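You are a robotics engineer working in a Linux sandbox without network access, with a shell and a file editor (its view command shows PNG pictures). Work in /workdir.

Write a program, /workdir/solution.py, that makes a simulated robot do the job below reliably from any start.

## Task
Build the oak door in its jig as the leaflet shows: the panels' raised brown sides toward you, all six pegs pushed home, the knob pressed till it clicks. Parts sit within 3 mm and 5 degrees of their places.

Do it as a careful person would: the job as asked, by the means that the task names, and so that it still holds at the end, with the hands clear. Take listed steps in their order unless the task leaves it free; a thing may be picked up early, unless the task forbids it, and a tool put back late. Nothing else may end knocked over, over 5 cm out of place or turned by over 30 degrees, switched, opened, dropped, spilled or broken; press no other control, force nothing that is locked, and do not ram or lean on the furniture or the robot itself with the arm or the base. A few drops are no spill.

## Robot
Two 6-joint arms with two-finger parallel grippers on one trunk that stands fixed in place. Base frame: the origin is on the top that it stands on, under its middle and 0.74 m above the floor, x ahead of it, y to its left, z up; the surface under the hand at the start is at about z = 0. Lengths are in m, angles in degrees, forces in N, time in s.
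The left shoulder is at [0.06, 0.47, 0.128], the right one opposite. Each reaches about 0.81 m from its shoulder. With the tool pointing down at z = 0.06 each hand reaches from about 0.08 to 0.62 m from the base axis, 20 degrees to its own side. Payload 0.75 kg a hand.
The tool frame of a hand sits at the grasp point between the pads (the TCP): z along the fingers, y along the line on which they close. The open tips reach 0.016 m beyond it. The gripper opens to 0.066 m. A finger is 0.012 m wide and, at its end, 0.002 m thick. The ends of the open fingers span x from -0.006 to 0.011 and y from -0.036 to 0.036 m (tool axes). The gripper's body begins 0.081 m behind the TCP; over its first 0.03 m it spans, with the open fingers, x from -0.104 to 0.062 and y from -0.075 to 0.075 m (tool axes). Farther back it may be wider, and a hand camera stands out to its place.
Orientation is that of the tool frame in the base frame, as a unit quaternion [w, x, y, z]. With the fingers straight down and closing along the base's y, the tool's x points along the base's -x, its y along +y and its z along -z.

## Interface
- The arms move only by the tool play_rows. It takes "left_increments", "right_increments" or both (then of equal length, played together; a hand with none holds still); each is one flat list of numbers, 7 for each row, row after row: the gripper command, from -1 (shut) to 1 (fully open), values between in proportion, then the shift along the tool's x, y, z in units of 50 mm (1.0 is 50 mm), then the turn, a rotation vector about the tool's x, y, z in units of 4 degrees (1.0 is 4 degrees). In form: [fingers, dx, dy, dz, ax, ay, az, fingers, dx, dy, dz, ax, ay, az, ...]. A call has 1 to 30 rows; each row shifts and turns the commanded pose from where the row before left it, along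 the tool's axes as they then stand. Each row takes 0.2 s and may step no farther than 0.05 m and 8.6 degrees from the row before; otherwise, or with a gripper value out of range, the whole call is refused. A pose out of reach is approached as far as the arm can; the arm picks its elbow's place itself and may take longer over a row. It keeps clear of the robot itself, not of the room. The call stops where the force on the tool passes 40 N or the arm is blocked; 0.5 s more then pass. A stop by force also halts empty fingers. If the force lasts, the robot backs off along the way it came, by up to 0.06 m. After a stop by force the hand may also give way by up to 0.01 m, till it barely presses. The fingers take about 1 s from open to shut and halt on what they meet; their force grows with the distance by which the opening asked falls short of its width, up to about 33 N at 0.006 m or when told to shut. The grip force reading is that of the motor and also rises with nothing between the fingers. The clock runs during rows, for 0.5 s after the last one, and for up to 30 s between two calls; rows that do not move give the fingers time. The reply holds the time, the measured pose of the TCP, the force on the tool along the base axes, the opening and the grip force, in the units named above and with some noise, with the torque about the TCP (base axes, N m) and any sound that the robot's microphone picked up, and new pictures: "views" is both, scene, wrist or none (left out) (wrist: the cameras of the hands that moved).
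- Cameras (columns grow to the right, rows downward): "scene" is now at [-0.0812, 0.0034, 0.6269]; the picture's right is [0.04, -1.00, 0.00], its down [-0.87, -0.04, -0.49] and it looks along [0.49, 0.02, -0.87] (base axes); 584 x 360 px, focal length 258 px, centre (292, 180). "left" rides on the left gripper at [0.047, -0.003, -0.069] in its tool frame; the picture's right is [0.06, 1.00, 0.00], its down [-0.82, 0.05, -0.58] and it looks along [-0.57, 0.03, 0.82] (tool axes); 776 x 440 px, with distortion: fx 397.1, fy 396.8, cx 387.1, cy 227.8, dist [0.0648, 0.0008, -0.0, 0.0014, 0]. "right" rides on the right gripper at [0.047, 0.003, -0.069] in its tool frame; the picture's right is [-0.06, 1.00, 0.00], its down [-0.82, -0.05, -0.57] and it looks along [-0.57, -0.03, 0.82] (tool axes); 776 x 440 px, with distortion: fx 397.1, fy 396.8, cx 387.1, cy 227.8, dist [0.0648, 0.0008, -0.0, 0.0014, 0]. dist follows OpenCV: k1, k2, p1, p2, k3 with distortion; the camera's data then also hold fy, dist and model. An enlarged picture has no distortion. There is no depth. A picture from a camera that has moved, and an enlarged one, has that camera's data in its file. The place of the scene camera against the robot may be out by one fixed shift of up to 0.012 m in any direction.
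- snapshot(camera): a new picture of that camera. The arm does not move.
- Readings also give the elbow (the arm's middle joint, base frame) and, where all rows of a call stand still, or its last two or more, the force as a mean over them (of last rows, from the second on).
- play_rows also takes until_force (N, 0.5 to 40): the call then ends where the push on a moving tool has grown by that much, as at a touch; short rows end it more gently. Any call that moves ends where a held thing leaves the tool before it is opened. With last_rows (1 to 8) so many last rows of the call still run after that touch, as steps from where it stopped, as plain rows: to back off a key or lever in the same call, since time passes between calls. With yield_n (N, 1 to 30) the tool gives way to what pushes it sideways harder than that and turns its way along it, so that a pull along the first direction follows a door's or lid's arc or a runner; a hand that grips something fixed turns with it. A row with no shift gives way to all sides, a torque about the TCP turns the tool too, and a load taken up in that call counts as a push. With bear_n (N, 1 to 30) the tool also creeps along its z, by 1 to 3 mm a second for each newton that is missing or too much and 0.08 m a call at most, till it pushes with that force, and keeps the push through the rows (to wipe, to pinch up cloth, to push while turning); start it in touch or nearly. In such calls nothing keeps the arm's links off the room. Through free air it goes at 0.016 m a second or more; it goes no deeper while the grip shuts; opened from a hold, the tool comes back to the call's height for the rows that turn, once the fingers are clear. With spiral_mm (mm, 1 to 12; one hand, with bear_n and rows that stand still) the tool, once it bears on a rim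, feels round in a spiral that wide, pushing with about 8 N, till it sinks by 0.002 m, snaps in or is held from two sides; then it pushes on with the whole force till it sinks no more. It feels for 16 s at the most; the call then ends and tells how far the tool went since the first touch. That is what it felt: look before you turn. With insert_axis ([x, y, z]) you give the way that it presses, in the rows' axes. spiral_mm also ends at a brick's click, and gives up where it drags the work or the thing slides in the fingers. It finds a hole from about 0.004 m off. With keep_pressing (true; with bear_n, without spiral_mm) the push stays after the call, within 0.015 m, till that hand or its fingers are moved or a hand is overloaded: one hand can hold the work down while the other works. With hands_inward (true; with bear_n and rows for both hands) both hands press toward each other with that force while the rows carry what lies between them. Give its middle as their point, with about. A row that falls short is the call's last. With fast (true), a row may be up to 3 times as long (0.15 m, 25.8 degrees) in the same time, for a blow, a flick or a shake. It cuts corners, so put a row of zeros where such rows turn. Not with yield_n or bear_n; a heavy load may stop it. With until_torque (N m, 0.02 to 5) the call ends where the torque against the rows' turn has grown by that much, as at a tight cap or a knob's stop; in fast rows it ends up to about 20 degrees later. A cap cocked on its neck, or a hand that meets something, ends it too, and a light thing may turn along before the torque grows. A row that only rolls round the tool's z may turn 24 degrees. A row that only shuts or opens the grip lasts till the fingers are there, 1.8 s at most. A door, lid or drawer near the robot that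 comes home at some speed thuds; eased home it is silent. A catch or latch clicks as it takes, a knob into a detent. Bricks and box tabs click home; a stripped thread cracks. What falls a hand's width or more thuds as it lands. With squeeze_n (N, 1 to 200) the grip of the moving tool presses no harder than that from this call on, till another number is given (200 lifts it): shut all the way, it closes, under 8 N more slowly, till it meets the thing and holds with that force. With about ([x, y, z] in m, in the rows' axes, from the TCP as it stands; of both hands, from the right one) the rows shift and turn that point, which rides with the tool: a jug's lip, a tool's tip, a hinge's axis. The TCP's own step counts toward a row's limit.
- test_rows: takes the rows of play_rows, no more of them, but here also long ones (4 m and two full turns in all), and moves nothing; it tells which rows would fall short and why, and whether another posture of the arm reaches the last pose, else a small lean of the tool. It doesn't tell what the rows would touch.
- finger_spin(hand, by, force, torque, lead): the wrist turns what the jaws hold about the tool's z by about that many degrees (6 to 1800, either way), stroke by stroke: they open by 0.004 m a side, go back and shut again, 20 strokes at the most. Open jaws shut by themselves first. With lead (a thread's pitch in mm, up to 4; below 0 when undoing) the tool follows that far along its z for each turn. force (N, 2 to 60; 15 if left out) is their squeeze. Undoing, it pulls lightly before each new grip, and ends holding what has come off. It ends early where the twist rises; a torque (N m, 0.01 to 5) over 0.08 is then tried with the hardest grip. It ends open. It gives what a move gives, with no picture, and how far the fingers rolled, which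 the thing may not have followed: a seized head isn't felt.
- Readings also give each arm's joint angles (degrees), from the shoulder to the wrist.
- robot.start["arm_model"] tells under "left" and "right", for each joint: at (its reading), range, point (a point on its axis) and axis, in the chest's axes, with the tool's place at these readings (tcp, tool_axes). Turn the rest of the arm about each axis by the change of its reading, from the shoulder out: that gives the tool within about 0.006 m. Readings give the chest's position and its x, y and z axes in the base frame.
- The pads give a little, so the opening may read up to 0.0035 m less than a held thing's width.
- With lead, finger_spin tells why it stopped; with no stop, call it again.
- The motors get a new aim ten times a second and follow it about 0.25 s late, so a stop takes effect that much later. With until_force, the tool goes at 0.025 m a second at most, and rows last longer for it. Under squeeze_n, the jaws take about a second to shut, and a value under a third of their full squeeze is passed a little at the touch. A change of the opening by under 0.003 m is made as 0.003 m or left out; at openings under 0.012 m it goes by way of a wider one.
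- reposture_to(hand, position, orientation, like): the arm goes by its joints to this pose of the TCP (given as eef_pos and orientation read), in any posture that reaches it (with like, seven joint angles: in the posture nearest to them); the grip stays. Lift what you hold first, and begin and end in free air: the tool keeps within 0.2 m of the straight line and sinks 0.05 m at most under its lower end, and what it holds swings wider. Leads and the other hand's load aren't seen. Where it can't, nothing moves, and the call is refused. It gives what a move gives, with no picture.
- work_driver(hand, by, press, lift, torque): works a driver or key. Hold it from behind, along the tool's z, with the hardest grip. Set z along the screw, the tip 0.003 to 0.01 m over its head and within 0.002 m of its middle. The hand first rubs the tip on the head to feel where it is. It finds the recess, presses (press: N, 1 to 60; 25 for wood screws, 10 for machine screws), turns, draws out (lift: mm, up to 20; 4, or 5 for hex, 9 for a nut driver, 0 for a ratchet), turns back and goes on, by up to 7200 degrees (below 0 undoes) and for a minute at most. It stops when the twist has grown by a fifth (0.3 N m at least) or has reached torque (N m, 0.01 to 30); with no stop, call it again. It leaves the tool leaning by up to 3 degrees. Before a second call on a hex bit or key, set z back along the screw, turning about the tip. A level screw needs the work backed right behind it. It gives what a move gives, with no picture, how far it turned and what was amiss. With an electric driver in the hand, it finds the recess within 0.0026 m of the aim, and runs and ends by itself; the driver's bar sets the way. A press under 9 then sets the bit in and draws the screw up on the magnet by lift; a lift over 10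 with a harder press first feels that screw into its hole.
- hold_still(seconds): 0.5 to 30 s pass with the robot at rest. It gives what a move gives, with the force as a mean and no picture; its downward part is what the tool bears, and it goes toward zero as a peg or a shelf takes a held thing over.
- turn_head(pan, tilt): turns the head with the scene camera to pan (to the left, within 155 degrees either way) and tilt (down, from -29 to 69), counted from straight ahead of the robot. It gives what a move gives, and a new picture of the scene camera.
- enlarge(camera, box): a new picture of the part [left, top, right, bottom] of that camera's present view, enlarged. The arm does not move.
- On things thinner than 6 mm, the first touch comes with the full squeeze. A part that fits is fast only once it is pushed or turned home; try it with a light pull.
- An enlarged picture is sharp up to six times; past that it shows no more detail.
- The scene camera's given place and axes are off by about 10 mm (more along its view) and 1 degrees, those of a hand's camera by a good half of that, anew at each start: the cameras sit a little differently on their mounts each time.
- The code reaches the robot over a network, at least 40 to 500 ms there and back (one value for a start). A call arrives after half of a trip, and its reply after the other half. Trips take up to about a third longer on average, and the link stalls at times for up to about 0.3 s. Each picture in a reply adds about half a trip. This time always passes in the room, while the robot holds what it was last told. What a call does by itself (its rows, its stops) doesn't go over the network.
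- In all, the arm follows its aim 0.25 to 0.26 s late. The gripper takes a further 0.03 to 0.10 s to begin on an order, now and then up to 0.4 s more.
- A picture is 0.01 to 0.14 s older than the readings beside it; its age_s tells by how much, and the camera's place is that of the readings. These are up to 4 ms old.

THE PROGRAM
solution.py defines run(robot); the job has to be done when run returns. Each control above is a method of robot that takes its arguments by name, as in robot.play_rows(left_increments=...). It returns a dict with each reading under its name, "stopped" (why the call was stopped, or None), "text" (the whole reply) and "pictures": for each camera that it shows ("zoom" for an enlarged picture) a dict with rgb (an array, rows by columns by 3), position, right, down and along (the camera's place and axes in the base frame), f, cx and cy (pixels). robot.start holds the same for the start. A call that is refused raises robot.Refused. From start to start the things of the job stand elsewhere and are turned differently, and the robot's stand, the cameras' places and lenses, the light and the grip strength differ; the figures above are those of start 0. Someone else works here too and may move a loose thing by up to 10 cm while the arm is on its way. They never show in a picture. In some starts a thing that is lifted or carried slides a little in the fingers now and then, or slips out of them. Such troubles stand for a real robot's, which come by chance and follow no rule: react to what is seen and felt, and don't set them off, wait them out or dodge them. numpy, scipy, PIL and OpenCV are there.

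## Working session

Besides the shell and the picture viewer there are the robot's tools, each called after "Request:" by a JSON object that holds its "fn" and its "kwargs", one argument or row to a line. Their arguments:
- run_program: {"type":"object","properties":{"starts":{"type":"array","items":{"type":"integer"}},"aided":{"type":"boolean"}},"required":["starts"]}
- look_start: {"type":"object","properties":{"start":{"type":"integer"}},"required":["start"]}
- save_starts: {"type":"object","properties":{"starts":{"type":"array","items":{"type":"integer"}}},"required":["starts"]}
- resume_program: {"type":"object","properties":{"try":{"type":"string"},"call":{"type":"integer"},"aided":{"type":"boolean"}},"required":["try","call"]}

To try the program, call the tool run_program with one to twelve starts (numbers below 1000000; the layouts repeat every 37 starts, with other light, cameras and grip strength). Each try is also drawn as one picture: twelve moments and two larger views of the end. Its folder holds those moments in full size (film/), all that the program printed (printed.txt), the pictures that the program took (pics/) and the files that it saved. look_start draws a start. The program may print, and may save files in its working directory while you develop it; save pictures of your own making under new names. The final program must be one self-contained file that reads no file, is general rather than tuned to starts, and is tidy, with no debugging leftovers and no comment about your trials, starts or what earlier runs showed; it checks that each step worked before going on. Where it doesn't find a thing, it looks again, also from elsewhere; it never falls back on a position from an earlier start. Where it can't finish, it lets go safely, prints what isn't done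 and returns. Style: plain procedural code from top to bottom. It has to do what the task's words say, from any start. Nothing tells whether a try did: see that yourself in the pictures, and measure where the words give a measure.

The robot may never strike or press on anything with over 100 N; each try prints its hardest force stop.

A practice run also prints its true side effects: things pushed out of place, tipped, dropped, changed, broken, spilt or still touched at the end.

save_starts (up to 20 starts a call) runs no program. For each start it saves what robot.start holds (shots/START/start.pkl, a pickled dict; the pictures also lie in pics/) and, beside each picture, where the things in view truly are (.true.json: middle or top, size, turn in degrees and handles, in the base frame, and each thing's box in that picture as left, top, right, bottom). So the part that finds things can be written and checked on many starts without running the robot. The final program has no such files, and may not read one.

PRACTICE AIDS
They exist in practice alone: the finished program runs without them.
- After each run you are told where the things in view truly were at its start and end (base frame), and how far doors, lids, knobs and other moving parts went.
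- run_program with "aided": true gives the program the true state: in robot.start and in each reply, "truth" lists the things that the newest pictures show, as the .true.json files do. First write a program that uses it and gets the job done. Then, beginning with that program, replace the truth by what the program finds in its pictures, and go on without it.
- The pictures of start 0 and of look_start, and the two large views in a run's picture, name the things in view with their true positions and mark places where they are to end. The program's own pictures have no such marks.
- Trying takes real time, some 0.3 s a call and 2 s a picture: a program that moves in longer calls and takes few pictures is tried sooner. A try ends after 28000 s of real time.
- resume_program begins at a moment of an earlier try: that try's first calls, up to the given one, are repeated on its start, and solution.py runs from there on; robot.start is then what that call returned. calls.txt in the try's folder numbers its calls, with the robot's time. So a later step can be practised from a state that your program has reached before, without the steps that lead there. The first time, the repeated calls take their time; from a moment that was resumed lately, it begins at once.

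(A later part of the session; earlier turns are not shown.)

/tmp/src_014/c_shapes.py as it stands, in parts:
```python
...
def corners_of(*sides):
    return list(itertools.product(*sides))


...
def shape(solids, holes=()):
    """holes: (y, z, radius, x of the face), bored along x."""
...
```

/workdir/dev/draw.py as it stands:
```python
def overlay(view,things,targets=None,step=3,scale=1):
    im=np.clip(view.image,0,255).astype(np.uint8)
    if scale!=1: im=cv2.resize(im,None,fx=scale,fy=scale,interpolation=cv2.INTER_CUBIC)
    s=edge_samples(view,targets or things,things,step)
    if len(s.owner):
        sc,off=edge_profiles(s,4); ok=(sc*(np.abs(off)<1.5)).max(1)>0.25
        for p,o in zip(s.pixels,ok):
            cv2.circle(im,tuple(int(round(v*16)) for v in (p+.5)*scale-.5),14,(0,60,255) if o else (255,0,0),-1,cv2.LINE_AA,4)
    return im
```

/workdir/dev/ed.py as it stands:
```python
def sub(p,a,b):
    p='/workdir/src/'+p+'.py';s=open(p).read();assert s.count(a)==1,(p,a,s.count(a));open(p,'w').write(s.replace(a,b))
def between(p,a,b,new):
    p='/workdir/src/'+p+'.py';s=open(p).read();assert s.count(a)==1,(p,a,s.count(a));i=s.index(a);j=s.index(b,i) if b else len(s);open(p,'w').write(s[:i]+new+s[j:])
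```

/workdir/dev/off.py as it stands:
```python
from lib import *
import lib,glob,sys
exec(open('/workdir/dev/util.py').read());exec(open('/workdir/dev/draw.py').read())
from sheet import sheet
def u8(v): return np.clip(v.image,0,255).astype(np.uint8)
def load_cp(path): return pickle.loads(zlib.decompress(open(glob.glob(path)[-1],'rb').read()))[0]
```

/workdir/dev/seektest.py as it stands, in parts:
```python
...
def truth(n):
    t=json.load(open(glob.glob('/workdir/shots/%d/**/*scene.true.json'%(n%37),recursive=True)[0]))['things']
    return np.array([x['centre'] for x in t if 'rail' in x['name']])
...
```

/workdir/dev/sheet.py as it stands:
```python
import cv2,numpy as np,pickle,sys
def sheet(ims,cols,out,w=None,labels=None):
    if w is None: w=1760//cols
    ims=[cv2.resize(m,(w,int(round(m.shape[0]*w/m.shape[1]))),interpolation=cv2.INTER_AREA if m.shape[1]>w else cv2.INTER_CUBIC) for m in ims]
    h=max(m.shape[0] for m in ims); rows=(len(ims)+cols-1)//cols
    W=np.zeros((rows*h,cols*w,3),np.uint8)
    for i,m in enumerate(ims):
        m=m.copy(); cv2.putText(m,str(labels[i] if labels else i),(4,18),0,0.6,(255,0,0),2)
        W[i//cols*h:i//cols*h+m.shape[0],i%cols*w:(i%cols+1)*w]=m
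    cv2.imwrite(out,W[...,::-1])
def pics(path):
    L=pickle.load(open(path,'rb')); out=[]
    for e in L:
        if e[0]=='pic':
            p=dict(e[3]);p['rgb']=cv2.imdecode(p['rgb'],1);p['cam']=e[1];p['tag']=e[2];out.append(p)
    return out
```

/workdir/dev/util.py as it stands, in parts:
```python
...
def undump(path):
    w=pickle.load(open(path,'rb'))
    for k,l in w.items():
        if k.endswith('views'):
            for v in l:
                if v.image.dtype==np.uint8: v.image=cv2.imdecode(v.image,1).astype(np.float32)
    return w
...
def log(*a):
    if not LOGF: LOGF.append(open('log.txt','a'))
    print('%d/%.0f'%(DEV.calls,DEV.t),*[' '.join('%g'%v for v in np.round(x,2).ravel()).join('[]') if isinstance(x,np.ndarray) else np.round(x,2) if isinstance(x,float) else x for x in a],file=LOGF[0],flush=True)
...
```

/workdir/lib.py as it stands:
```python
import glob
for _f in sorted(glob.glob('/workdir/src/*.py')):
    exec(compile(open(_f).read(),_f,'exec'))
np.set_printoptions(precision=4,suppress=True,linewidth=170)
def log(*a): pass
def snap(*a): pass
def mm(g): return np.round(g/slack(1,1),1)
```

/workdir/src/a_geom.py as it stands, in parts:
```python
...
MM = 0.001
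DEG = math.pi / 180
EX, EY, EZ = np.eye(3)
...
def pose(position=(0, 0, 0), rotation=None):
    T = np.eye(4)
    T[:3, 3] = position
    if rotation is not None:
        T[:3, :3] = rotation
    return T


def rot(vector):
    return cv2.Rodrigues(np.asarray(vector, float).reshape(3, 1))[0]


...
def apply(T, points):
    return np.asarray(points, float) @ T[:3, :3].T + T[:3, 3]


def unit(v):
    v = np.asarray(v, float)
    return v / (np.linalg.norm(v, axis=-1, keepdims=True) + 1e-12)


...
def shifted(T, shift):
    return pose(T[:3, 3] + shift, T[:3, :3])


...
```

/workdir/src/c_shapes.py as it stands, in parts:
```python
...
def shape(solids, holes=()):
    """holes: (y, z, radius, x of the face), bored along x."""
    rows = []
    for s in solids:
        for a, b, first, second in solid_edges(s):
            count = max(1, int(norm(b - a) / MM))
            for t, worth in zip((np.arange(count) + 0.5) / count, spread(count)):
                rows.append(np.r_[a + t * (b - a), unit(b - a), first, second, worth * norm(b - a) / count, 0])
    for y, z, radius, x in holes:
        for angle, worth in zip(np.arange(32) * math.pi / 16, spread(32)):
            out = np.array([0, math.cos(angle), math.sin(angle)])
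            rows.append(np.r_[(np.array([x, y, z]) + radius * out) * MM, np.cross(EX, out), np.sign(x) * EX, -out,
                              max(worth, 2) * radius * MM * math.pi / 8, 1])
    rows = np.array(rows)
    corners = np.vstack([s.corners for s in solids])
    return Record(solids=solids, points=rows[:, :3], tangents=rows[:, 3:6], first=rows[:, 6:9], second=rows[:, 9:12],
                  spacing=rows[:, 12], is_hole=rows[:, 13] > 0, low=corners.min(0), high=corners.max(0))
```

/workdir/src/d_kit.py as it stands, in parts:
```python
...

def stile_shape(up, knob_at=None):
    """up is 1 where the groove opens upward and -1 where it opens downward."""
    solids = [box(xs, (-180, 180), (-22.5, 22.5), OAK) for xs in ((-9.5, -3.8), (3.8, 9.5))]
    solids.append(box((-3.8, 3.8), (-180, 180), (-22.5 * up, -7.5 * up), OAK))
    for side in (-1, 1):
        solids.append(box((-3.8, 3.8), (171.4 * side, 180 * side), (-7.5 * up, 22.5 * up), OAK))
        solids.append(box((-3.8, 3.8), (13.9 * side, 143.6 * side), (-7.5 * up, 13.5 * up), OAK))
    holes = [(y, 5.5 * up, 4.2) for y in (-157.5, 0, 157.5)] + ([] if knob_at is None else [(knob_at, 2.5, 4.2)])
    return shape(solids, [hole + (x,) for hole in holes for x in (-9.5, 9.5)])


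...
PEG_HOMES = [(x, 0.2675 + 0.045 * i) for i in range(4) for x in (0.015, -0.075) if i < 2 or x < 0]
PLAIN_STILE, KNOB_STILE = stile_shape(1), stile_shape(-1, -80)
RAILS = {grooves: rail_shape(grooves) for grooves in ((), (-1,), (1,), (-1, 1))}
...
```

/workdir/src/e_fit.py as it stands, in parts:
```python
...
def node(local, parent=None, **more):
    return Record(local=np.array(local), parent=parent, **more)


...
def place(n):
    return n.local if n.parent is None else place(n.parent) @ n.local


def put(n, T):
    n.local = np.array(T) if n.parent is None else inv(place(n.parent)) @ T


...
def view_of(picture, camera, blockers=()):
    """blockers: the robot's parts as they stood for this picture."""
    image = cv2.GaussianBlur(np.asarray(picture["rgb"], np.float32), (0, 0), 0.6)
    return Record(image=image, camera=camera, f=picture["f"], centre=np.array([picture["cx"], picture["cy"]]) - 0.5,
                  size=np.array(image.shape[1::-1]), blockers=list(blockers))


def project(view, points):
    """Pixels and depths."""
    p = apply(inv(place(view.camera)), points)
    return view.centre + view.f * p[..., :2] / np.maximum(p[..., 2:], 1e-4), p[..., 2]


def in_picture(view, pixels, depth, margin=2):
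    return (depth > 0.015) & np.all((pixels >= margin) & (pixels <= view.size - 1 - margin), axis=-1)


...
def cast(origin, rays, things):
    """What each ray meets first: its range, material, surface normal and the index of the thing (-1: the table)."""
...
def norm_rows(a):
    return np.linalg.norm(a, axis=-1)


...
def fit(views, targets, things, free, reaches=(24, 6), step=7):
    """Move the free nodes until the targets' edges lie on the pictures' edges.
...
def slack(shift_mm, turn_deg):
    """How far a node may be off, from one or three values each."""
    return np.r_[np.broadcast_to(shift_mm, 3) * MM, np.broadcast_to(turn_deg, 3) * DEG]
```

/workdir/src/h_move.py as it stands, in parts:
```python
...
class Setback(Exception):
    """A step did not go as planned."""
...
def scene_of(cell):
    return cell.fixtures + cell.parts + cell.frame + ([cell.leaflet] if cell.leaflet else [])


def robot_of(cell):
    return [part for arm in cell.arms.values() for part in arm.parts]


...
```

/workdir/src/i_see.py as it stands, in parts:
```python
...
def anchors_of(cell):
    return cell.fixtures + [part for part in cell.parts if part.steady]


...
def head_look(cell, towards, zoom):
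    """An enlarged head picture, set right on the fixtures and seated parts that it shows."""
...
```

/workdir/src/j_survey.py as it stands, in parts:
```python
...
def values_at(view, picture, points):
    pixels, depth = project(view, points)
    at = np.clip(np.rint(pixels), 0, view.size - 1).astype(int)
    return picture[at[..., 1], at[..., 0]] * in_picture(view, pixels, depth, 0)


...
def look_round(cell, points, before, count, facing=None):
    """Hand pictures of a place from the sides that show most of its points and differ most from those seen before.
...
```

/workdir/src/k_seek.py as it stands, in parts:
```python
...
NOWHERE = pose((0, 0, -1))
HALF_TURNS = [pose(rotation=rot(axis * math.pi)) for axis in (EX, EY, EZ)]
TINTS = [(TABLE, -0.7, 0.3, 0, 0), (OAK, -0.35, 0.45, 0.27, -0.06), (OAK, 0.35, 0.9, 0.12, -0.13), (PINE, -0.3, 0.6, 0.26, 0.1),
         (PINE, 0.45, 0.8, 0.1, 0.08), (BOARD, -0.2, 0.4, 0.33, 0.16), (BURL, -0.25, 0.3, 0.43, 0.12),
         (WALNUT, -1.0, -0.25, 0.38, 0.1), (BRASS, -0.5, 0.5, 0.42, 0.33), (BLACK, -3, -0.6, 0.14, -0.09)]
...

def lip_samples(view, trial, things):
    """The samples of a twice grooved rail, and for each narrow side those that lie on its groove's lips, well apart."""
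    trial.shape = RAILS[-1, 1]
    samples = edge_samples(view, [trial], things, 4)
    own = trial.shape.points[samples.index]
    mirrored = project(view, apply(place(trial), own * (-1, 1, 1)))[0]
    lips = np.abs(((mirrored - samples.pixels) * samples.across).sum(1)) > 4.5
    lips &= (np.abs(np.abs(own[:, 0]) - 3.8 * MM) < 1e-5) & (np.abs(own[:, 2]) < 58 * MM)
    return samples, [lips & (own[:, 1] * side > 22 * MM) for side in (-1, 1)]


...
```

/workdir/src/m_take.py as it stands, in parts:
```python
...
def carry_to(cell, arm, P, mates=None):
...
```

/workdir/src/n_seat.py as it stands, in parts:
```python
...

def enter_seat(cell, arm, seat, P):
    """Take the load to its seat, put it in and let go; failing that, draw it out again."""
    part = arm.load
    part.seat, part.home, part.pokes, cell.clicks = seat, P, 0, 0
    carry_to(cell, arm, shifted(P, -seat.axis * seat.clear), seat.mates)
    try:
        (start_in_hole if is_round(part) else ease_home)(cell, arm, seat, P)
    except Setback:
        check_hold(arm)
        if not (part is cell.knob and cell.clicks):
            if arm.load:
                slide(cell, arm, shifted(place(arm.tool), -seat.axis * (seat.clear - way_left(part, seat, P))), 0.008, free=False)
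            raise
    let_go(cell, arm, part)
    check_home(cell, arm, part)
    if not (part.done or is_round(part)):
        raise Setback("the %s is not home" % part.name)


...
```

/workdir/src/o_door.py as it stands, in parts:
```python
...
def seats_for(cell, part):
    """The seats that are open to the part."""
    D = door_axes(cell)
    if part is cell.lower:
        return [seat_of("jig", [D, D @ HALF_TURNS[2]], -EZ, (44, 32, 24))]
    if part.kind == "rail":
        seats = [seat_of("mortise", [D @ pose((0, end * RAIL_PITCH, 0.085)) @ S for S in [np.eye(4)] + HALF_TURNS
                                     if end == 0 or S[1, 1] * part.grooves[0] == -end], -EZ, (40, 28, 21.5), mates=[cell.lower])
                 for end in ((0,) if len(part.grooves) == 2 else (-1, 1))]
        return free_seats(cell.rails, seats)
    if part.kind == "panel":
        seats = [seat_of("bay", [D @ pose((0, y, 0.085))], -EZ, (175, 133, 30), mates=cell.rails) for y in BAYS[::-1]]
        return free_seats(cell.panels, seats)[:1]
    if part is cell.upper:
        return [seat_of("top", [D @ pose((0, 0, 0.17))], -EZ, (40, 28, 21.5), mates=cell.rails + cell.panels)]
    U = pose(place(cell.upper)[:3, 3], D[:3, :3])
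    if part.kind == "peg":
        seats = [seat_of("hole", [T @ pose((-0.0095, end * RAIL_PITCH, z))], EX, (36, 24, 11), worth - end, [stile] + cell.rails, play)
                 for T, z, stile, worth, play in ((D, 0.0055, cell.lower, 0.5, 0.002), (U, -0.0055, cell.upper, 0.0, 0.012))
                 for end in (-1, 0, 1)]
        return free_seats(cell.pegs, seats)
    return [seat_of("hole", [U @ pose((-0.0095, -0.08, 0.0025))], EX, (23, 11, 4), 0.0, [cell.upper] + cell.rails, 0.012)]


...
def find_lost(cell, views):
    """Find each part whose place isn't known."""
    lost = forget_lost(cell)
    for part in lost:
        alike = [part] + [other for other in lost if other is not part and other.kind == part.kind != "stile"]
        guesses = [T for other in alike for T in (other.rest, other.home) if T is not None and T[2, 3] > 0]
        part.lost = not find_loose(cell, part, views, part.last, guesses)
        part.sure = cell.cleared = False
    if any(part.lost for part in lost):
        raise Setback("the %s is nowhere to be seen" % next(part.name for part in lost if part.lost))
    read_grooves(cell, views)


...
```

```bash
cd /workdir; grep -n -v -E '  fit | sink |  wrist|leaflet| feed | feel ' runs/030_start57/log.txt | awk -F'[:/]' '$2>1440' | cut -c1-175 | grep -v -E 'seated .* True|in hole|lined up' | head -40; grep -c 'seek' runs/030_start57/log.txt; grep -n 'peg 5' runs/030_start57/log.txt | tail -8 | cut -c1-160; ./py 60 - <<'E'
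from off import *
t=undump('runs/030_start57/truth.pkl')
print(type(t),len(t))
try:
    for x in t[-1] if isinstance(t,list) and isinstance(t[-1],list) else t: print(str(x)[:160])
except Exception as e: print(e)
E
```

```text
1113:1455/2870 far off [-85.55 67.51 15.52 84.25 79.76 8.38] [0.02 0.1 -1.58 -0.16 -0.02 0.99]
1139:1474/2901 SETBACK the left arm can't move straight there
1140:1477/2909    STOP stopped in row 13 (left hand): the force on the tool passed its limit at 40 N (the readings are from after the stop); the commanded pose is now the meas
1141:1478/2910 SETBACK the left arm was stopped: stopped in row 13 (left hand): the force on the tool passed its limit at 40 N (the readings are from after the stop); the comm
1176:1514/2941 PLAN knob left hole False 2.49 grip 1 [-17.8 0 0] tool z [0.96 -0.27 0.01]
1211:1550/3014    HEARD heard: thud
1217:1553/3017  seated knob False [2.4 -1.6 1.3 -0.1 2.8 0.4]
1218:1557/3032 SETBACK the knob has moved
1229:1568/3032 seek knob [349.16 -151.85 208.49] [349 -151 208] (np.float64(-1.08), 0.26, 27, False)
1230:1568/3032 seek knob [346.79 -150.3 207.18] [346 -149 206] (np.float64(-0.98), 0.28, 45, False)
1231:1568/3032 seek knob [287.5 587.5 7.5] [305 627 11] (np.float64(0.2), 0.26, 84, False)
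1232:1568/3032 seek knob [192.5 582.5 7.5] [246 631 12] (np.float64(0.2), 0.31, 51, False)
1233:1568/3032 seek knob [447.5 582.5 7.5] [497 632 7] (np.float64(0.3), 0.43, 43, False)
1234:1568/3032 seek knob [-2.5 582.5 7.5] [16 614 12] (np.float64(0.45), 0.41, 66, False)
1235:1568/3032 seek knob [582.5 587.5 7.5] [536 637 26] (np.float64(0.33), 0.36, 73, False)
1236:1568/3032 seek knob [362.5 587.5 7.5] [309 623 11] (np.float64(0.28), 0.27, 143, False)
1237:1576/3061 seek knob [349.16 -151.85 208.49] [349 -151 208] (np.float64(-1.08), 0.26, 27, False)
1238:1576/3061 seek knob [346.79 -150.3 207.18] [346 -149 206] (np.float64(-0.98), 0.28, 45, False)
1239:1576/3061 seek knob [287.5 587.5 7.5] [309 627 13] (np.float64(0.3), 0.29, 139, False)
1240:1576/3061 seek knob [447.5 582.5 7.5] [497 632 7] (np.float64(0.3), 0.43, 43, False)
1241:1576/3061 seek knob [582.5 587.5 7.5] [536 637 26] (np.float64(0.33), 0.36, 73, False)
1242:1576/3061 seek knob [362.5 587.5 7.5] [309 623 11] (np.float64(0.28), 0.27, 143, False)
1243:1576/3061 seek knob [212.5 587.5 7.5] [183 633 10] (np.float64(0.19), 0.19, 123, True)
1244:1576/3061 seek knob [512.5 592.5 7.5] [490 626 13] (np.float64(0.28), 0.36, 72, False)
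1245:1584/3086 seek knob [349.16 -151.85 208.49] [349 -151 208] (np.float64(-1.08), 0.26, 27, False)
1246:1584/3086 seek knob [346.79 -150.3 207.18] [346 -149 206] (np.float64(-0.98), 0.28, 45, False)
1247:1584/3086 seek knob [287.5 587.5 7.5] [313 622 12] (np.float64(0.18), 0.22, 131, False)
1248:1584/3086 seek knob [377.5 597.5 7.5] [370 651 10] (np.float64(0.3), 0.29, 90, True)
1249:1584/3086 seek knob [212.5 587.5 7.5] [179 631 10] (np.float64(0.18), 0.25, 146, True)
1250:1584/3086 seek knob [-27.5 587.5 7.5] [-35 587 9] (np.float64(0.18), 0.17, 117, True)
1251:1584/3086 seek knob [-27.5 397.5 7.5] [-42 340 107] (np.float64(-0.78), 0.6, 12, False)
1252:1595/3118 seek knob [349.16 -151.85 208.49] [349 -153 208] (np.float64(-1.3), 0.14, 98, True)
1253:1595/3118 seek knob [346.79 -150.3 207.18] [344 -149 207] (np.float64(-1.34), 0.13, 131, True)
1254:1595/3118 seek knob [337.5 -22.5 7.5] [369 -38 37] (np.float64(-0.6), 0.0, 0, False)
1255:1595/3118 seek knob [292.5 587.5 7.5] [311 616 9] (np.float64(0.26), 0.25, 137, False)
1256:1595/3118 seek knob [222.5 587.5 7.5] [260 627 12] (np.float64(0.29), 0.31, 124, False)
1257:1595/3118 seek knob [367.5 597.5 7.5] [311 649 9] (np.float64(0.32), 0.27, 95, False)
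1258:1595/3118 seek knob [-27.5 587.5 7.5] [-35 587 9] (np.float64(0.18), 0.17, 117, True)
1259:1595/3118 seek knob [-27.5 397.5 7.5] [-42 340 107] (np.float64(-0.78), 0.6, 12, False)
1260:1606/3150 seek knob [349.16 -151.85 208.49] [349 -152 208] (np.float64(-1.31), 0.18, 96, True)
213
850:1193/2387   fit peg 5 0.92 0.92 37 [-2 0.7 -0.1 0 0.1 -0.8] sd [0.6 0.4 0.8 0 2 1.7]
851:1193/2387  seated peg 5 True [-2 0.7 -0.4 0 -1.4 -0.8]
852:1202/2410   fit peg 5 0.95 0.92 95 [-1.8 0.7 -0.3 0 0.3 -0.7] sd [0.5 0.3 0.6 0 1.8 1.5]
853:1202/2410  seated peg 5 True [-1.8 0.7 -0.6 0 -1.2 -0.7]
1054:1386/2736   fit peg 5 0.92 0.92 37 [-2 0.7 -0.1 0 0.1 -0.8] sd [0.7 0.4 0.8 0 2 1.7]
1055:1386/2736  seated peg 5 True [-2 0.7 -0.4 0 -1.4 -0.8]
1056:1395/2759   fit peg 5 0.95 0.92 95 [-2 0.7 -0.3 0 0.2 -0.6] sd [0.5 0.3 0.6 0 1.8 1.5]
1057:1395/2759  seated peg 5 True [-2 0.7 -0.6 0 -1.3 -0.6]Traceback (most recent call last):
  File "<stdin>", line 2, in <module>
  File "<string>", line 11, in undump
AttributeError: 'list' object has no attribute 'items'
```

```bash
cd /workdir; cat src/h_move.py
```

```text
# ---------------------------------------------------------------- moving the arms
# A joint sags under weight and only starts once its command leads by its friction, so commands are given that lead.

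SAG = np.array([0, 0.175, 0.08, 0.5, 0.3, 0]) * DEG
GIVE = np.array([0.3, 0.17, 0.14, 0.75, 0.42, 1.5]) * DEG
FRICTION = np.array([0.14, 0.8, 0.32, 0.15, 0.22, 0.19]) * DEG
LANDING = np.array([0.45, 0.55, 0.35]) * MM
PARK = {"left": np.array([10, -28, 105, 0, 95, 0]) * DEG, "right": np.array([-10, -28, 105, 0, 95, 0]) * DEG}


class Setback(Exception):
    """A step did not go as planned."""


def new_arm(hand, start):
    wrist = node(np.eye(4))
    tool = node(pose((0, 0, HAND_LENGTH)), wrist)
    q = read_joints(start, hand)
    given = inv(forward(IDEAL[hand], q)) @ camera_pose(start["pictures"][hand])
    fingers = {side: [thing(hand + " finger", s, np.eye(4), tool) for s in FINGERS[side]] for side in (-1, 1)}
    limbs = [thing(hand + " limb", LIMB, np.eye(4)) for _ in range(2)]
    return Record(hand=hand, build=build_of(hand), wrist=wrist, tool=tool, given_mount=given, camera=node(given, tool),
                  fingers=fingers, limbs=limbs, parts=fingers[-1] + fingers[1] + limbs + [thing(hand + " palm", PALM, np.eye(4), tool)],
                  q=q, aim=read_pose(start, hand), lead={1: FRICTION.copy(), -1: -FRICTION}, grip=1.0, opening=OPEN,
                  force=np.zeros(3), load=None, hold=None, barred=[], sightings=[], mount_sightings=[], known=False,
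                  errors=np.zeros(18), doubt=None,
                  pedestal=thing("pedestal", PEDESTAL, pose(SHOULDER[hand] * (1, 1, 0), rot_y(-90 * DEG))))


def new_cell(robot):
    arms = {hand: new_arm(hand, robot.start) for hand in HANDS}
    cell = Record(robot=robot, arms=arms, fixtures=[], parts=[], rails=[], ghosts=[], leaflet=None, clicks=0, cleared=False,
                  frame=[thing("post", POST, np.eye(4))] + [arm.pedestal for arm in arms.values()],
                  random=np.random.default_rng(5))
    take_readings(cell, robot.start)
    return cell


def pose_arm(arm):
    """Set the arm's nodes to its readings."""
    T, points, axes = chain(arm.build, arm.q)
    arm.wrist.local = T @ inv(arm.tool.local)
    for side, parts in arm.fingers.items():
        for part in parts:
            part.local = pose((0, side * arm.opening / 2, 0))
    for limb, a, b in zip(arm.limbs, points[1:3], points[2:4]):
        limb.local = frame(a, axes[1], b - a)


def take_readings(cell, reply):
    cell.clicks += any(line.startswith("heard") and ("click" in line or "snap" in line) for line in reply["text"].splitlines())
    for hand, arm in cell.arms.items():
        arm.q, arm.opening = read_joints(reply, hand), reply[hand + "_opening"]
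        arm.force = np.array(reply[hand + "_ft_force"])
        pose_arm(arm)


def scene_of(cell):
    return cell.fixtures + cell.parts + cell.frame + ([cell.leaflet] if cell.leaflet else [])


def robot_of(cell):
    return [part for arm in cell.arms.values() for part in arm.parts]


def other_arm(cell, arm):
    return cell.arms[OTHER[arm.hand]]


def sag(arm, q):
    return -SAG * weight_torques(arm.build, q, arm.load.mass if arm.load else 0.0)


def resting_command(arm, q):
    return q + sag(arm, q) + (arm.lead[1] + arm.lead[-1]) / 2


def command_afresh(cell, arm):
    """Tell the arm to stay where it is. Its commanded pose, which the robot alters near its limits, is then known again."""
    q = resting_command(arm, arm.q)
    T = forward(IDEAL[arm.hand], q)
    x, y, z, w = Rotation.from_matrix(T[:3, :3]).as_quat().tolist()
    try:
        take_readings(cell, cell.robot.reposture_to(hand=arm.hand, position=T[:3, 3].tolist(), orientation=[w, x, y, z],
                                                    like=np.insert(q * MIRROR[arm.hand] / DEG, 2, 0).tolist()))
        arm.aim = T
    except cell.robot.Refused:
        log("refused afresh")
        print("The %s arm takes no fresh command here." % arm.hand)


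def play(cell, arm, commands):
    """Play joint commands as rows. Raises a Setback where the robot stops them."""
    aims = [arm.aim]
    for q in commands:
        T, before = forward(IDEAL[arm.hand], q), aims[-1]
        step = gap(before, T)
        count = 1 + int(max(norm(step[:3]) / 0.048, norm(step[3:]) / (8.4 * DEG)))
        aims += [nudged(before, step * (k + 1) / count) for k in range(count)]
    for first in range(0, len(aims) - 1, 30):
        batch = aims[first:first + 31]
        rows = []
        for a, b in zip(batch, batch[1:]):
            step = inv(a) @ b
            rows += [arm.grip] + (step[:3, 3] / 0.05).tolist() + (rotvec(step) / (4 * DEG)).tolist()
        reply = cell.robot.play_rows(**{arm.hand + "_increments": rows}, views="none")
        arm.aim = batch[-1]
        take_readings(cell, reply)
        if reply["stopped"]:
            arm.aim = forward(IDEAL[arm.hand], arm.q)
            command_afresh(cell, arm)
            raise Setback("the %s arm was stopped: %s" % (arm.hand, reply["stopped"]))


def paced(way, pace):
    """The way cut into rows of at most pace, eased in and out."""
    lengths = [max(travel(a, b), 0.3 * (norm((b - a)[3:]) + 0.7 * norm((b - a)[:3]))) for a, b in zip(way, way[1:])]
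    marks = np.r_[0, np.cumsum(lengths)]
    count = int(marks[-1] / pace + 2)
    speeds = np.minimum(1, np.minimum(np.arange(count) + 1, count - np.arange(count)) / 2.5)
    at = np.cumsum(speeds) / speeds.sum() * marks[-1]
    return np.column_stack([np.interp(at, marks, joint) for joint in np.array(way).T])


def follow(cell, arm, way, pace=0.04, free=True, boost=0.0):
    """Go along the joint sets from where the arm is, with boost more on the commands. Gives how far the joints fell short."""
    begin = arm.q
    rows = paced([begin] + list(way), pace)
    reached, heading, commands = begin.copy(), np.zeros(6), []
    for q in rows:
        moves = np.abs(q - reached) > 0.025 * DEG
        heading = np.where(moves, np.sign(q - reached), heading)
        reached = np.where(moves, q, reached)
        lead = np.where(heading > 0, arm.lead[1], np.where(heading < 0, arm.lead[-1], (arm.lead[1] + arm.lead[-1]) / 2))
        commands.append(q + sag(arm, q) + lead + np.clip(boost, -0.7 * DEG, 0.7 * DEG))
    play(cell, arm, commands + [commands[-1], resting_command(arm, rows[-1])])
    short = rows[-1] - arm.q
    if not free:
        return short
    if travel(0, short) > 0.012:
        log("far off", rows[-1] / DEG, short / DEG)
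        command_afresh(cell, arm)
    if travel(0, short) > 0.03:
        log("held back", rows[-1] / DEG, short / DEG)
        arm.barred.append(rows[-1])
        raise Setback("the %s arm was held back" % arm.hand)
    if arm.q[2] > STRETCHED:
        learn_leads(arm, heading, short, np.abs(arm.q - begin) < 0.02 * DEG)
    return short


def learn_leads(arm, heading, short, stuck):
    """Mend the joints' leads by the outcome of a move through free air."""
    lesson = np.clip(np.where(stuck, short + 0.25 * FRICTION * heading, 0.6 * short), -0.6 * DEG, 0.6 * DEG)
    for side in (-1, 1):
        arm.lead[side] += lesson * np.where(heading == side, 1, np.where(heading == 0, 0, 0.3))
    middle = np.clip((arm.lead[1] + arm.lead[-1]) / 2, -1.2 * DEG, 1.2 * DEG)
    half = np.clip((arm.lead[1] - arm.lead[-1]) / 2, 0.3 * FRICTION, 2.2 * FRICTION)
    arm.lead = {1: middle + half, -1: middle - half}


def relax(cell, arm):
    """Stop pushing on whatever the hand touches."""
    play(cell, arm, [resting_command(arm, arm.q)])


def line_to(arm, goal, begin=None):
    """The joint sets along the straight way of the tool to the goal, or None."""
    begin = place(arm.tool) if begin is None else begin
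    step = gap(begin, goal)
    count = 1 + int(max(norm(step[:3]) / 0.008, norm(step[3:]) / (3 * DEG)))
    way = [posture(arm.build, nudged(begin, step * k / count), -2 * DEG) for k in range(count + 1)]
    if any(q is None for q in way) or np.abs(np.diff(way, axis=0)).max() > 14 * DEG:
        return None
    return way[1:]


def slide(cell, arm, goal, pace=0.012, free=True, via=None, boost=0.0):
    legs = [line_to(arm, goal)] if via is None else [line_to(arm, via), line_to(arm, goal, via)]
    if None in legs:
        raise Setback("the %s arm can't move straight there" % arm.hand)
    return follow(cell, arm, sum(legs, []), pace, free, boost)


def miss_of(arm, goal, point):
    """The shift at the point (given at the goal), and the turn, that the tool lacks to be at the goal."""
    T = place(arm.tool)
    return np.r_[point - apply(T @ inv(goal), point), gap(T, goal)[3:]]


def step_toward(arm, goal, point, weights):
    """The joint set for a small step to the goal. Large joints that would add more error than they mend stay at rest."""
    miss = miss_of(arm, goal, point)
    rates, best = weights @ joint_rates(arm.build, arm.q, point - miss[:3]), None
    for resting in ((), (0,), (1,), (1, 2), (0, 1), (0, 1, 2)):
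        used = rates * [j not in resting for j in range(6)]
        step = np.linalg.solve(used.T @ used + 1e-5 * np.eye(6), used.T @ weights @ miss)
        cost = norm(used @ step - weights @ miss) ** 2 + sum(LANDING[j] ** 2 for j in range(3) if j not in resting)
        if best is None or cost < best[0]:
            best = cost, step
    return arm.q + best[1]


def miss_weights(lever, axis=None):
    """Weighs a turn as the shift that it makes at that distance, and a shift along the axis lightly."""
    weights = np.diag([1.0, 1.0, 1.0, lever, lever, lever])
    if axis is not None:
        weights[:3, :3] -= 0.7 * np.outer(axis, axis)
    return weights


def home_in(cell, arm, goal, point, weights, near, tries):
    """Bring the tool to the goal in small steps, till the point (given at the goal) is that near its place."""
    for _ in range(tries):
        if norm(weights @ miss_of(arm, goal, point)) < near:
            return
        follow(cell, arm, [step_toward(arm, goal, point, weights)], 0.012)


def feed(cell, arm, goal, point, axis, most):
    """Step the tool along the axis to the goal, at which the point is given. Held up, it pushes with up to most, or till a click."""
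    force, clicks = 0, cell.clicks
    for _ in range(40):
        left = miss_of(arm, goal, point)[:3] @ axis
        if left < 1 * MM or force > most or cell.clicks > clicks:
            break
        back = -axis * max(0, left - (1 if force else 4) * MM)
        q = step_toward(arm, shifted(goal, back), point + back, miss_weights(0.04, axis))
        if force:
            play(cell, arm, [resting_command(arm, q) + GIVE * (force * axis @ joint_rates(arm.build, q, point + back)[:3])] * 2)
        else:
            follow(cell, arm, [q], 0.006, False)
        log(" feed", force, mm(miss_of(arm, goal, point)), "F", arm.force)
        if left - miss_of(arm, goal, point)[:3] @ axis < min(left / 2, (2 if force else 1.2) * MM):
            force += 3 if force < 12 else 4
    relax(cell, arm)


def feel_round(cell, arm, goal, point, axis):
    """Push lightly toward the goal and lead the point round in a widening spiral, mostly by the wrist, till it sinks."""
    left = miss_of(arm, goal, point)[:3] @ axis
    q = step_toward(arm, shifted(goal, -axis * left), point - axis * left, miss_weights(0.04, axis))
    rates, use = joint_rates(arm.build, q, point - axis * left)[:3], np.array([0.12, 0, 0.08, 1, 1, 0])
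    across = miss_weights(0, axis)[:3, :3] @ rates * use
    turns = use[:, None] * across.T @ np.linalg.inv(across @ across.T + 0.015 ** 2 * np.eye(3))
    middle = resting_command(arm, q) + GIVE * (3 * axis @ rates)
    for first in range(0, 42, 14):
        steps = np.array([turns @ rot(axis * k * 51 * DEG) @ unit(np.cross(axis, EZ)) * (1 + k / 15) * MM for k in range(first, first + 15)])
        play(cell, arm, middle + steps[1:] + FRICTION * np.sign(np.diff(steps, axis=0)) * (np.ptp(steps, axis=0) > 0.12 * DEG))
        log(" feel", first, mm(miss_of(arm, goal, point)))
        if left - miss_of(arm, goal, point)[:3] @ axis > 3.5 * MM:
            return


def set_fingers(cell, arm, opening):
    arm.grip = float(np.clip(2 * opening / OPEN - 1, -1, 1))
    for _ in range(3):
        before = arm.opening
        take_readings(cell, cell.robot.play_rows(**{arm.hand + "_increments": [arm.grip, 0, 0, 0, 0, 0, 0] * 2}, views="none"))
        if abs(arm.opening - before) < 0.3 * MM or abs(arm.opening - opening) < 1 * MM:
            return


def space_for(cell, arm, without=(), opening=None):
    things = [t for t in scene_of(cell) + other_arm(cell, arm).parts if t is not arm.load and all(t is not u for u in without)]
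    load = apply(inv(place(arm.tool)) @ place(arm.load), arm.load.skin) if arm.load else None
    return space_of(arm, things, arm.opening if opening is None else opening, load)


def travel_to(cell, arm, goal):
    """Go to the joint set by a way that keeps clear of all that is known."""
    space = space_for(cell, arm)
    for margin in (0.03, 0.018) if arm.known else (0.06, 0.04):
        way = clear_way(space, arm.q, goal, margin)
        if way:
            command_afresh(cell, arm)
            follow(cell, arm, way[1:], 0.03 if arm.load else 0.042)
            command_afresh(cell, arm)
            return
    log("no way", arm.q / DEG, goal / DEG, clearance(space, arm.q) / MM, clearance(space, goal) / MM)
    raise Setback("the %s arm found no clear way" % arm.hand)


def park(cell, arm):
    if travel(arm.q, PARK[arm.hand]) > 0.03:
        travel_to(cell, arm, PARK[arm.hand])
```

```bash
cd /workdir; cp -r src old/src_0000; cd dev; cat > /tmp/e1.py <<'E'
from ed import *
sub('c_shapes','''    return Record(solids=solids, points=rows[:, :3],''','''    return Record(solids=solids, holes=holes, points=rows[:, :3],''')
sub('d_kit','''def stile_shape(up, knob_at=None):
    """up is 1 where the groove opens upward and -1 where it opens downward."""''','''def stile_shape(up, blind_holes=()):
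    """up is 1 where the groove opens upward and -1 where it opens downward."""''')
sub('d_kit','''    holes = [(y, 5.5 * up, 4.2) for y in (-157.5, 0, 157.5)] + ([] if knob_at is None else [(knob_at, 2.5, 4.2)])
    return shape(solids, [hole + (x,) for hole in holes for x in (-9.5, 9.5)])''','''    return shape(solids, [(y, 5.5 * up, 4.2, x) for y in (-157.5, 0, 157.5) for x in (-9.5, 9.5)] + list(blind_holes))''')
sub('d_kit','stile_shape(-1, -80)','stile_shape(-1, [(-80, 2.5, 4.2, -9.5)])')
sub('k_seek','''HALF_TURNS = [pose(rotation=rot(axis * math.pi)) for axis in (EX, EY, EZ)]
''','''HALF_TURNS = [pose(rotation=rot(axis * math.pi)) for axis in (EX, EY, EZ)]
WAYS_ROUND = [np.eye(4)] + HALF_TURNS
''')
sub('o_door','for S in [np.eye(4)] + HALF_TURNS','for S in WAYS_ROUND')
sub('k_seek','''def lip_samples(view, trial, things):''','''def hole_signs(cell, stile, view):
    """For each way round of the stile: how many of its holes show as dark spots, less how many should show and don't."""
    eye, signs = place(view.camera)[:3, 3], np.zeros(4)
    rings = np.array([rot(EX * angle * DEG) @ EY * radius for radius in (1.5, 3, 8) for angle in range(0, 360, 30)])
    for (k, S), (y, z, radius, x) in itertools.product(enumerate(WAYS_ROUND), stile.shape.holes):
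        T = place(stile) @ S
        points = apply(T, (rings + (x, y, z)) * MM)
        ranges = norm_rows(points - eye)
        size = unit(eye - points[0]) @ T[:3, 0] * np.sign(x) * radius * MM * view.f / ranges[0]
        if (size > 1.5 and in_picture(view, *project(view, points)).all()
                and np.all(cast(eye, unit(points - eye), scene_of(cell) + view.blockers)[0] > ranges - MM)):
            shades = np.log(values_at(view, view.image.mean(2), points) + 10)
            log("   hole", k, y, round(size, 1), np.median(shades[24:]) - np.quantile(shades[:24], 0.2))
            signs[k] += np.clip((np.median(shades[24:]) - np.quantile(shades[:24], 0.2)) / 0.08 - 2, -1, 1) * min(size / 3, 1)
    return signs


def read_holes(cell, stile, views):
    """Find which way round the stile lies, looking closely at its faces till its holes leave no doubt."""
    cases = 4 if stile is cell.upper else 2
    signs = sum(hole_signs(cell, stile, view) for view in views)[:cases]
    for y, side in itertools.product((-0.04, 0.04), (-1, 1)):
        facing = place(stile)[:3, 0] * side
        if np.diff(np.sort(signs))[-1] < 1.5 and facing[2] > -0.5:
            face = apply(place(stile), corners_of([0.0105 * side], y + np.linspace(-0.045, 0.045, 5), (-0.006, 0.006)))
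            signs += sum(hole_signs(cell, stile, view)[:cases] for view in look_round(cell, face, views, 1, facing))
    log("holes", stile.name, signs)
    put(stile, place(stile) @ WAYS_ROUND[np.argmax(signs + 0.3 * (np.arange(cases) == 0))])


def lip_samples(view, trial, things):''')
sub('o_door','''        part.sure = cell.cleared = False
''','''        part.sure = cell.cleared = False
        if part.kind == "stile" and not part.lost:
            read_holes(cell, part, views)
''')
sub('n_seat','''def enter_seat(cell, arm, seat, P):''','''def check_way_round(cell, arm):
    """Make sure by its holes that the stile in the hand is not the wrong way round."""
    stile = arm.load
    signs = hole_signs(cell, stile, head_look(cell, place(stile)[:3, 3], 2.8))
    log(" way round", signs)
    if signs.max() > max(1.2, signs[0] + 0.6):
        S = WAYS_ROUND[signs.argmax()]
        stile.local, arm.hold = stile.local @ S, Record(**{**vars(arm.hold), "middle": apply(S, arm.hold.middle)})
        raise Setback("the %s is the wrong way round" % stile.name)


def enter_seat(cell, arm, seat, P):''')
sub('n_seat','''    carry_to(cell, arm, shifted(P, -seat.axis * seat.clear), seat.mates)
''','''    carry_to(cell, arm, shifted(P, -seat.axis * seat.clear), seat.mates)
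    if part.kind == "stile":
        check_way_round(cell, arm)
''')
E
PYTHONPATH=. python3 /tmp/e1.py; cd ..; cat lib.py; cat dev/util.py | head -40; ls runs | tail -50 | tr '\n' ' '
```

```text
import glob
for _f in sorted(glob.glob('/workdir/src/*.py')):
    exec(compile(open(_f).read(),_f,'exec'))
np.set_printoptions(precision=4,suppress=True,linewidth=170)
def log(*a): pass
def snap(*a): pass
def mm(g): return np.round(g/slack(1,1),1)
import pickle,traceback,time,zlib,base64
def dump(name,**what):
    robot=what['cell'].robot;what['cell'].robot=None
    vs=[v for k,l in what.items() if k.endswith('views') for v in l];old=[v.image for v in vs]
    for v in vs: v.image=v.image if v.image.dtype==np.uint8 else cv2.imencode('.png',np.rint(v.image).astype(np.uint8))[1]
    pickle.dump(what,open(name+'.pkl','wb'))
    for v,o in zip(vs[::-1],old[::-1]): v.image=o
    what['cell'].robot=robot
def undump(path):
    w=pickle.load(open(path,'rb'))
    for k,l in w.items():
        if k.endswith('views'):
            for v in l:
                if v.image.dtype==np.uint8: v.image=cv2.imdecode(v.image,1).astype(np.float32)
    return w
LOGF=[];DEV=Record(calls=0,t=0,snaps=0,truth={},last=None)
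def log(*a):
    if not LOGF: LOGF.append(open('log.txt','a'))
    print('%d/%.0f'%(DEV.calls,DEV.t),*[' '.join('%g'%v for v in np.round(x,2).ravel()).join('[]') if isinstance(x,np.ndarray) else np.round(x,2) if isinstance(x,float) else x for x in a],file=LOGF[0],flush=True)
def mm(g): return np.round(g/slack(1,1),1)
class Counted:
    def __init__(s,r): s.r=r;s.start=r.start;s.Refused=r.Refused
    def __getattr__(s,n):
        def f(**k):
            DEV.calls+=1;o=getattr(s.r,n)(**k);DEV.t=o.get('time',DEV.t);DEV.last=o
            for l in o.get('text','').splitlines():
                if 'sound' in l.lower() or 'hear' in l.lower(): log('   HEARD',l[:100])
            if o.get('stopped'): log('   STOP',o['stopped'])
            return o
        return f
def snap(views,cell):
    """overlay picture for the developer"""
    ims=[]
    for view in views:
        im=np.clip(view.image,0,255).astype(np.uint8)
        s=edge_samples(view,cell.parts+cell.fixtures,scene_of(cell),5)
        if len(s.owner):
            sc,off=edge_profiles(s,4);ok=(sc*(np.abs(off)<1.5)).max(1)>0.25
            for p,o in zip(s.pixels,ok): cv2.circle(im,tuple(int(round(v*16)) for v in p),14,(0,60,255) if o else (255,0,0),-1,cv2.LINE_AA,4)
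        cv2.putText(im,str(DEV.calls),(5,25),0,0.9,(255,255,0),2)
025_start31 026_start31 027_start1 027_start10 027_start11 027_start12 027_start13 027_start15 027_start22 027_start3 027_start31 027_start6 027_start7 027_start8 028_start13 028_start15 028_start18 028_start19 028_start21 028_start22 028_start25 028_start27 028_start29 028_start30 028_start32 028_start7 029_start0 029_start17 029_start23 029_start26 029_start29 029_start33 029_start34 029_start35 029_start36 029_start4 029_start5 029_start6 030_start38 030_start39 030_start42 030_start45 030_start46 030_start48 030_start49 030_start57 030_start65 030_start68 030_start70 030_start72 
```

```bash
cd /workdir; cat > dev/holes1.py <<'E'
from off import *
import json,os,lib
def pics(d):
    L=sorted((int(os.path.basename(f).split('_')[0]),f) for f in glob.glob(d+'/pics/*_zoom.json'))
    calls=[int(l.split()[0]) for l in open(d+'/calls.txt') if l.split() and l.split()[-1]=='enlarge']
    return list(zip(calls,L))
def head_at(d,cell,call):
    for c,(k,f) in pics(d)[::-1]:
        p=json.load(open(f))
        if c<=call and p['position'][2]>0.55:
            p['rgb']=cv2.imread(f[:-4]+'png')[...,::-1]
            v=view_of(p,node(place(cell.head)),robot_of(cell)+cell.frame)
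            fit([v],anchors_of(cell),scene_of(cell),[(v.camera,slack(0.5,0.06))],(5,4),7);return v
vals=[]
def lg(*a):
    if a[0]=='   hole': vals.append(a[1:])
lib.log=lg
for d in sorted(glob.glob('runs/0[23][890]_start*')):
    if d.startswith('runs/020'): continue
    out=d[5:]
    for nm in ('plainstile','knobstile'):
        fs=glob.glob(f'{d}/cp_{nm}_*.bin')
        if not fs: continue
        cell=load_cp(fs[-1]);cell.lower.shape,cell.upper.shape=PLAIN_STILE,KNOB_STILE
        s=cell.lower if nm=='plainstile' else cell.upper
        v=head_at(d,cell,int(fs[-1].split('_')[-1][:-4]));vals.clear()
        sg=hole_signs(cell,s,v)
        out+=f'  {np.round(sg,1)}'
        if s is cell.upper: out+=' '+' '.join('%.2f'%x[3] for x in vals if x[0]==0)+' | '+'%.2f'%max([x[3] for x in vals if x[0]==1],default=0)+' sz %.1f'%vals[0][2]
    print(out)
E
./py 500 dev/holes1.py
```

```text
028_start13  [ 1.8 -1.2 -1.2  1.8]  [ 3.7 -3.7 -2.8  2.7] 0.98 0.84 0.72 0.87 | 0.02 sz 2.7
028_start15  [ 1.1 -1.  -1.   1.1]  [ 3.  -3.  -2.2  2.2] 0.50 0.66 0.78 0.70 | 0.02 sz 2.3
028_start18  [ 1.7 -1.7 -1.7  1.7]  [ 3.4 -3.5 -2.6  2.5] 0.69 0.81 0.62 0.64 | 0.03 sz 2.5
028_start19  [0.2 0.  0.  0.2]  [ 2.8 -2.8 -2.1  2.1] 0.67 0.57 0.79 0.62 | 0.02 sz 2.2
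028_start21  [ 1.8 -1.7 -1.7  1.8]  [ 3.4 -3.3 -2.5  2.5] 0.75 0.73 0.82 0.76 | 0.02 sz 2.7
028_start22  [ 0.8 -1.  -1.   0.8]  [ 3.1 -3.1 -2.3  2.3] 0.73 0.47 0.49 0.71 | 0.02 sz 2.3
028_start25  [ 1.5 -1.1 -1.1  1.5]  [ 3.2 -3.4 -2.5  2.4] 0.67 0.60 0.73 0.53 | 0.03 sz 2.1
028_start27  [0. 0. 0. 0.]  [ 2.5 -2.6 -1.9  1.9] 0.68 0.71 0.51 1.32 | 0.06 sz 1.7
028_start29  [ 1.7 -1.6 -1.6  1.7]
028_start30  [0. 0. 0. 0.]  [ 2.6 -2.7 -2.   1.9] 0.40 0.76 0.51 0.75 | 0.03 sz 1.7
028_start32  [ 1.8 -1.7 -1.7  1.8]  [ 3.4 -3.5 -2.6  2.5] 0.92 0.70 0.69 0.85 | 0.01 sz 2.5
028_start7  [ 1.8 -1.2 -1.2  1.8]  [ 3.8 -3.8 -2.9  2.8] 0.76 0.78 0.56 0.90 | 0.02 sz 2.7
029_start0  [ 1.6 -1.  -1.   1.6]  [ 3.1 -3.2 -2.4  2.3] 0.82 0.49 0.87 0.59 | 0.03 sz 2.3
029_start17  [0. 0. 0. 0.]  [ 2.9 -2.9 -2.2  2.1] 0.70 0.73 0.44 0.57 | 0.01 sz 2.1
029_start23  [0. 0. 0. 0.]  [ 2.4 -2.5 -1.9  1.8] 0.73 1.09 0.64 0.49 | 0.04 sz 1.6
029_start26  [ 1.8 -1.8 -1.8  1.8]  [ 3.5 -3.5 -2.6  2.6] 0.83 0.85 0.92 0.82 | 0.01 sz 2.8
029_start29  [ 1.7 -1.7 -1.7  1.7]  [ 3.3 -3.4 -2.5  2.5] 0.82 0.71 0.97 0.81 | 0.03 sz 2.3
029_start33  [ 1.1 -1.1 -1.1  1.1]
029_start34  [ 1.8 -1.8 -1.8  1.8]  [ 3.5 -3.5 -2.6  2.6] 0.76 0.75 0.94 0.98 | 0.03 sz 2.8
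029_start35
029_start36  [1. 0. 0. 1.]  [ 2.8 -2.9 -2.2  2.1] 0.66 0.58 0.74 0.89 | 0.00 sz 1.9
029_start4  [ 0.2 -1.  -1.   0.2]  [ 2.9 -3.  -2.2  2.2] 0.68 0.64 0.63 0.76 | 0.02 sz 2.0
029_start5  [ 1.1 -1.  -1.   1.1]  [ 2.8 -2.9 -2.2  2.1] 0.78 0.66 0.57 0.94 | 0.04 sz 1.8
029_start6  [ 1.  -1.6 -1.6  1. ]  [ 3.3 -3.4 -2.5  2.4] 0.55 0.54 0.57 0.85 | 0.01 sz 2.3
030_start38  [ 1.  -0.5 -0.5  1. ]  [ 3.  -3.  -2.3  2.2] 0.52 0.59 0.68 0.84 | 0.02 sz 2.1
030_start39  [ 1.8 -1.8 -1.8  1.8]  [ 3.6 -3.6 -2.7  2.6] 0.88 0.78 0.78 0.92 | 0.04 sz 2.6
030_start42  [ 1.8 -1.8 -1.8  1.8]  [ 3.4 -3.6 -2.6  2.6] 0.91 0.50 1.00 0.64 | 0.03 sz 2.2
030_start45  [0.3 0.  0.  0.3]  [ 2.8 -2.7 -2.1  2. ] 0.54 0.48 0.80 0.55 | 0.01 sz 2.2
030_start46  [ 1.1 -1.1 -1.1  1.1]  [ 3.1 -3.1 -2.3  2.3] 0.63 0.85 1.10 0.83 | 0.03 sz 2.5
030_start48  [0. 0. 0. 0.]  [ 2.7 -2.8 -2.1  2. ] 0.51 0.58 0.46 0.59 | 0.01 sz 1.9
030_start49  [0. 0. 0. 0.]  [ 2.8 -2.8 -2.1  2.1] 0.53 0.43 0.91 0.61 | 0.01 sz 2.1
030_start57  [0. 0. 0. 0.]  [ 1.4 -2.8 -2.1  2. ] 0.62 0.62 0.62 0.00 | 0.02 sz 1.9
030_start65  [ 1.7 -1.6 -1.6  1.7]  [ 3.3 -3.3 -2.5  2.4] 0.70 0.63 0.69 0.77 | 0.02 sz 2.4
030_start68  [ 1.1 -1.  -1.   1.1]  [ 2.8 -2.9 -2.2  2.1] 0.69 0.50 0.60 0.58 | 0.03 sz 1.8
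030_start70  [ 1.8 -1.8 -1.8  1.8]  [ 3.5 -3.5 -2.7  2.6] 0.80 0.77 0.56 0.97 | 0.02 sz 2.8
030_start72  [ 1.6 -1.6 -1.6  1.6]  [ 3.2 -3.3 -2.5  2.4] 0.76 0.60 0.68 0.74 | 0.02 sz 2.3
```

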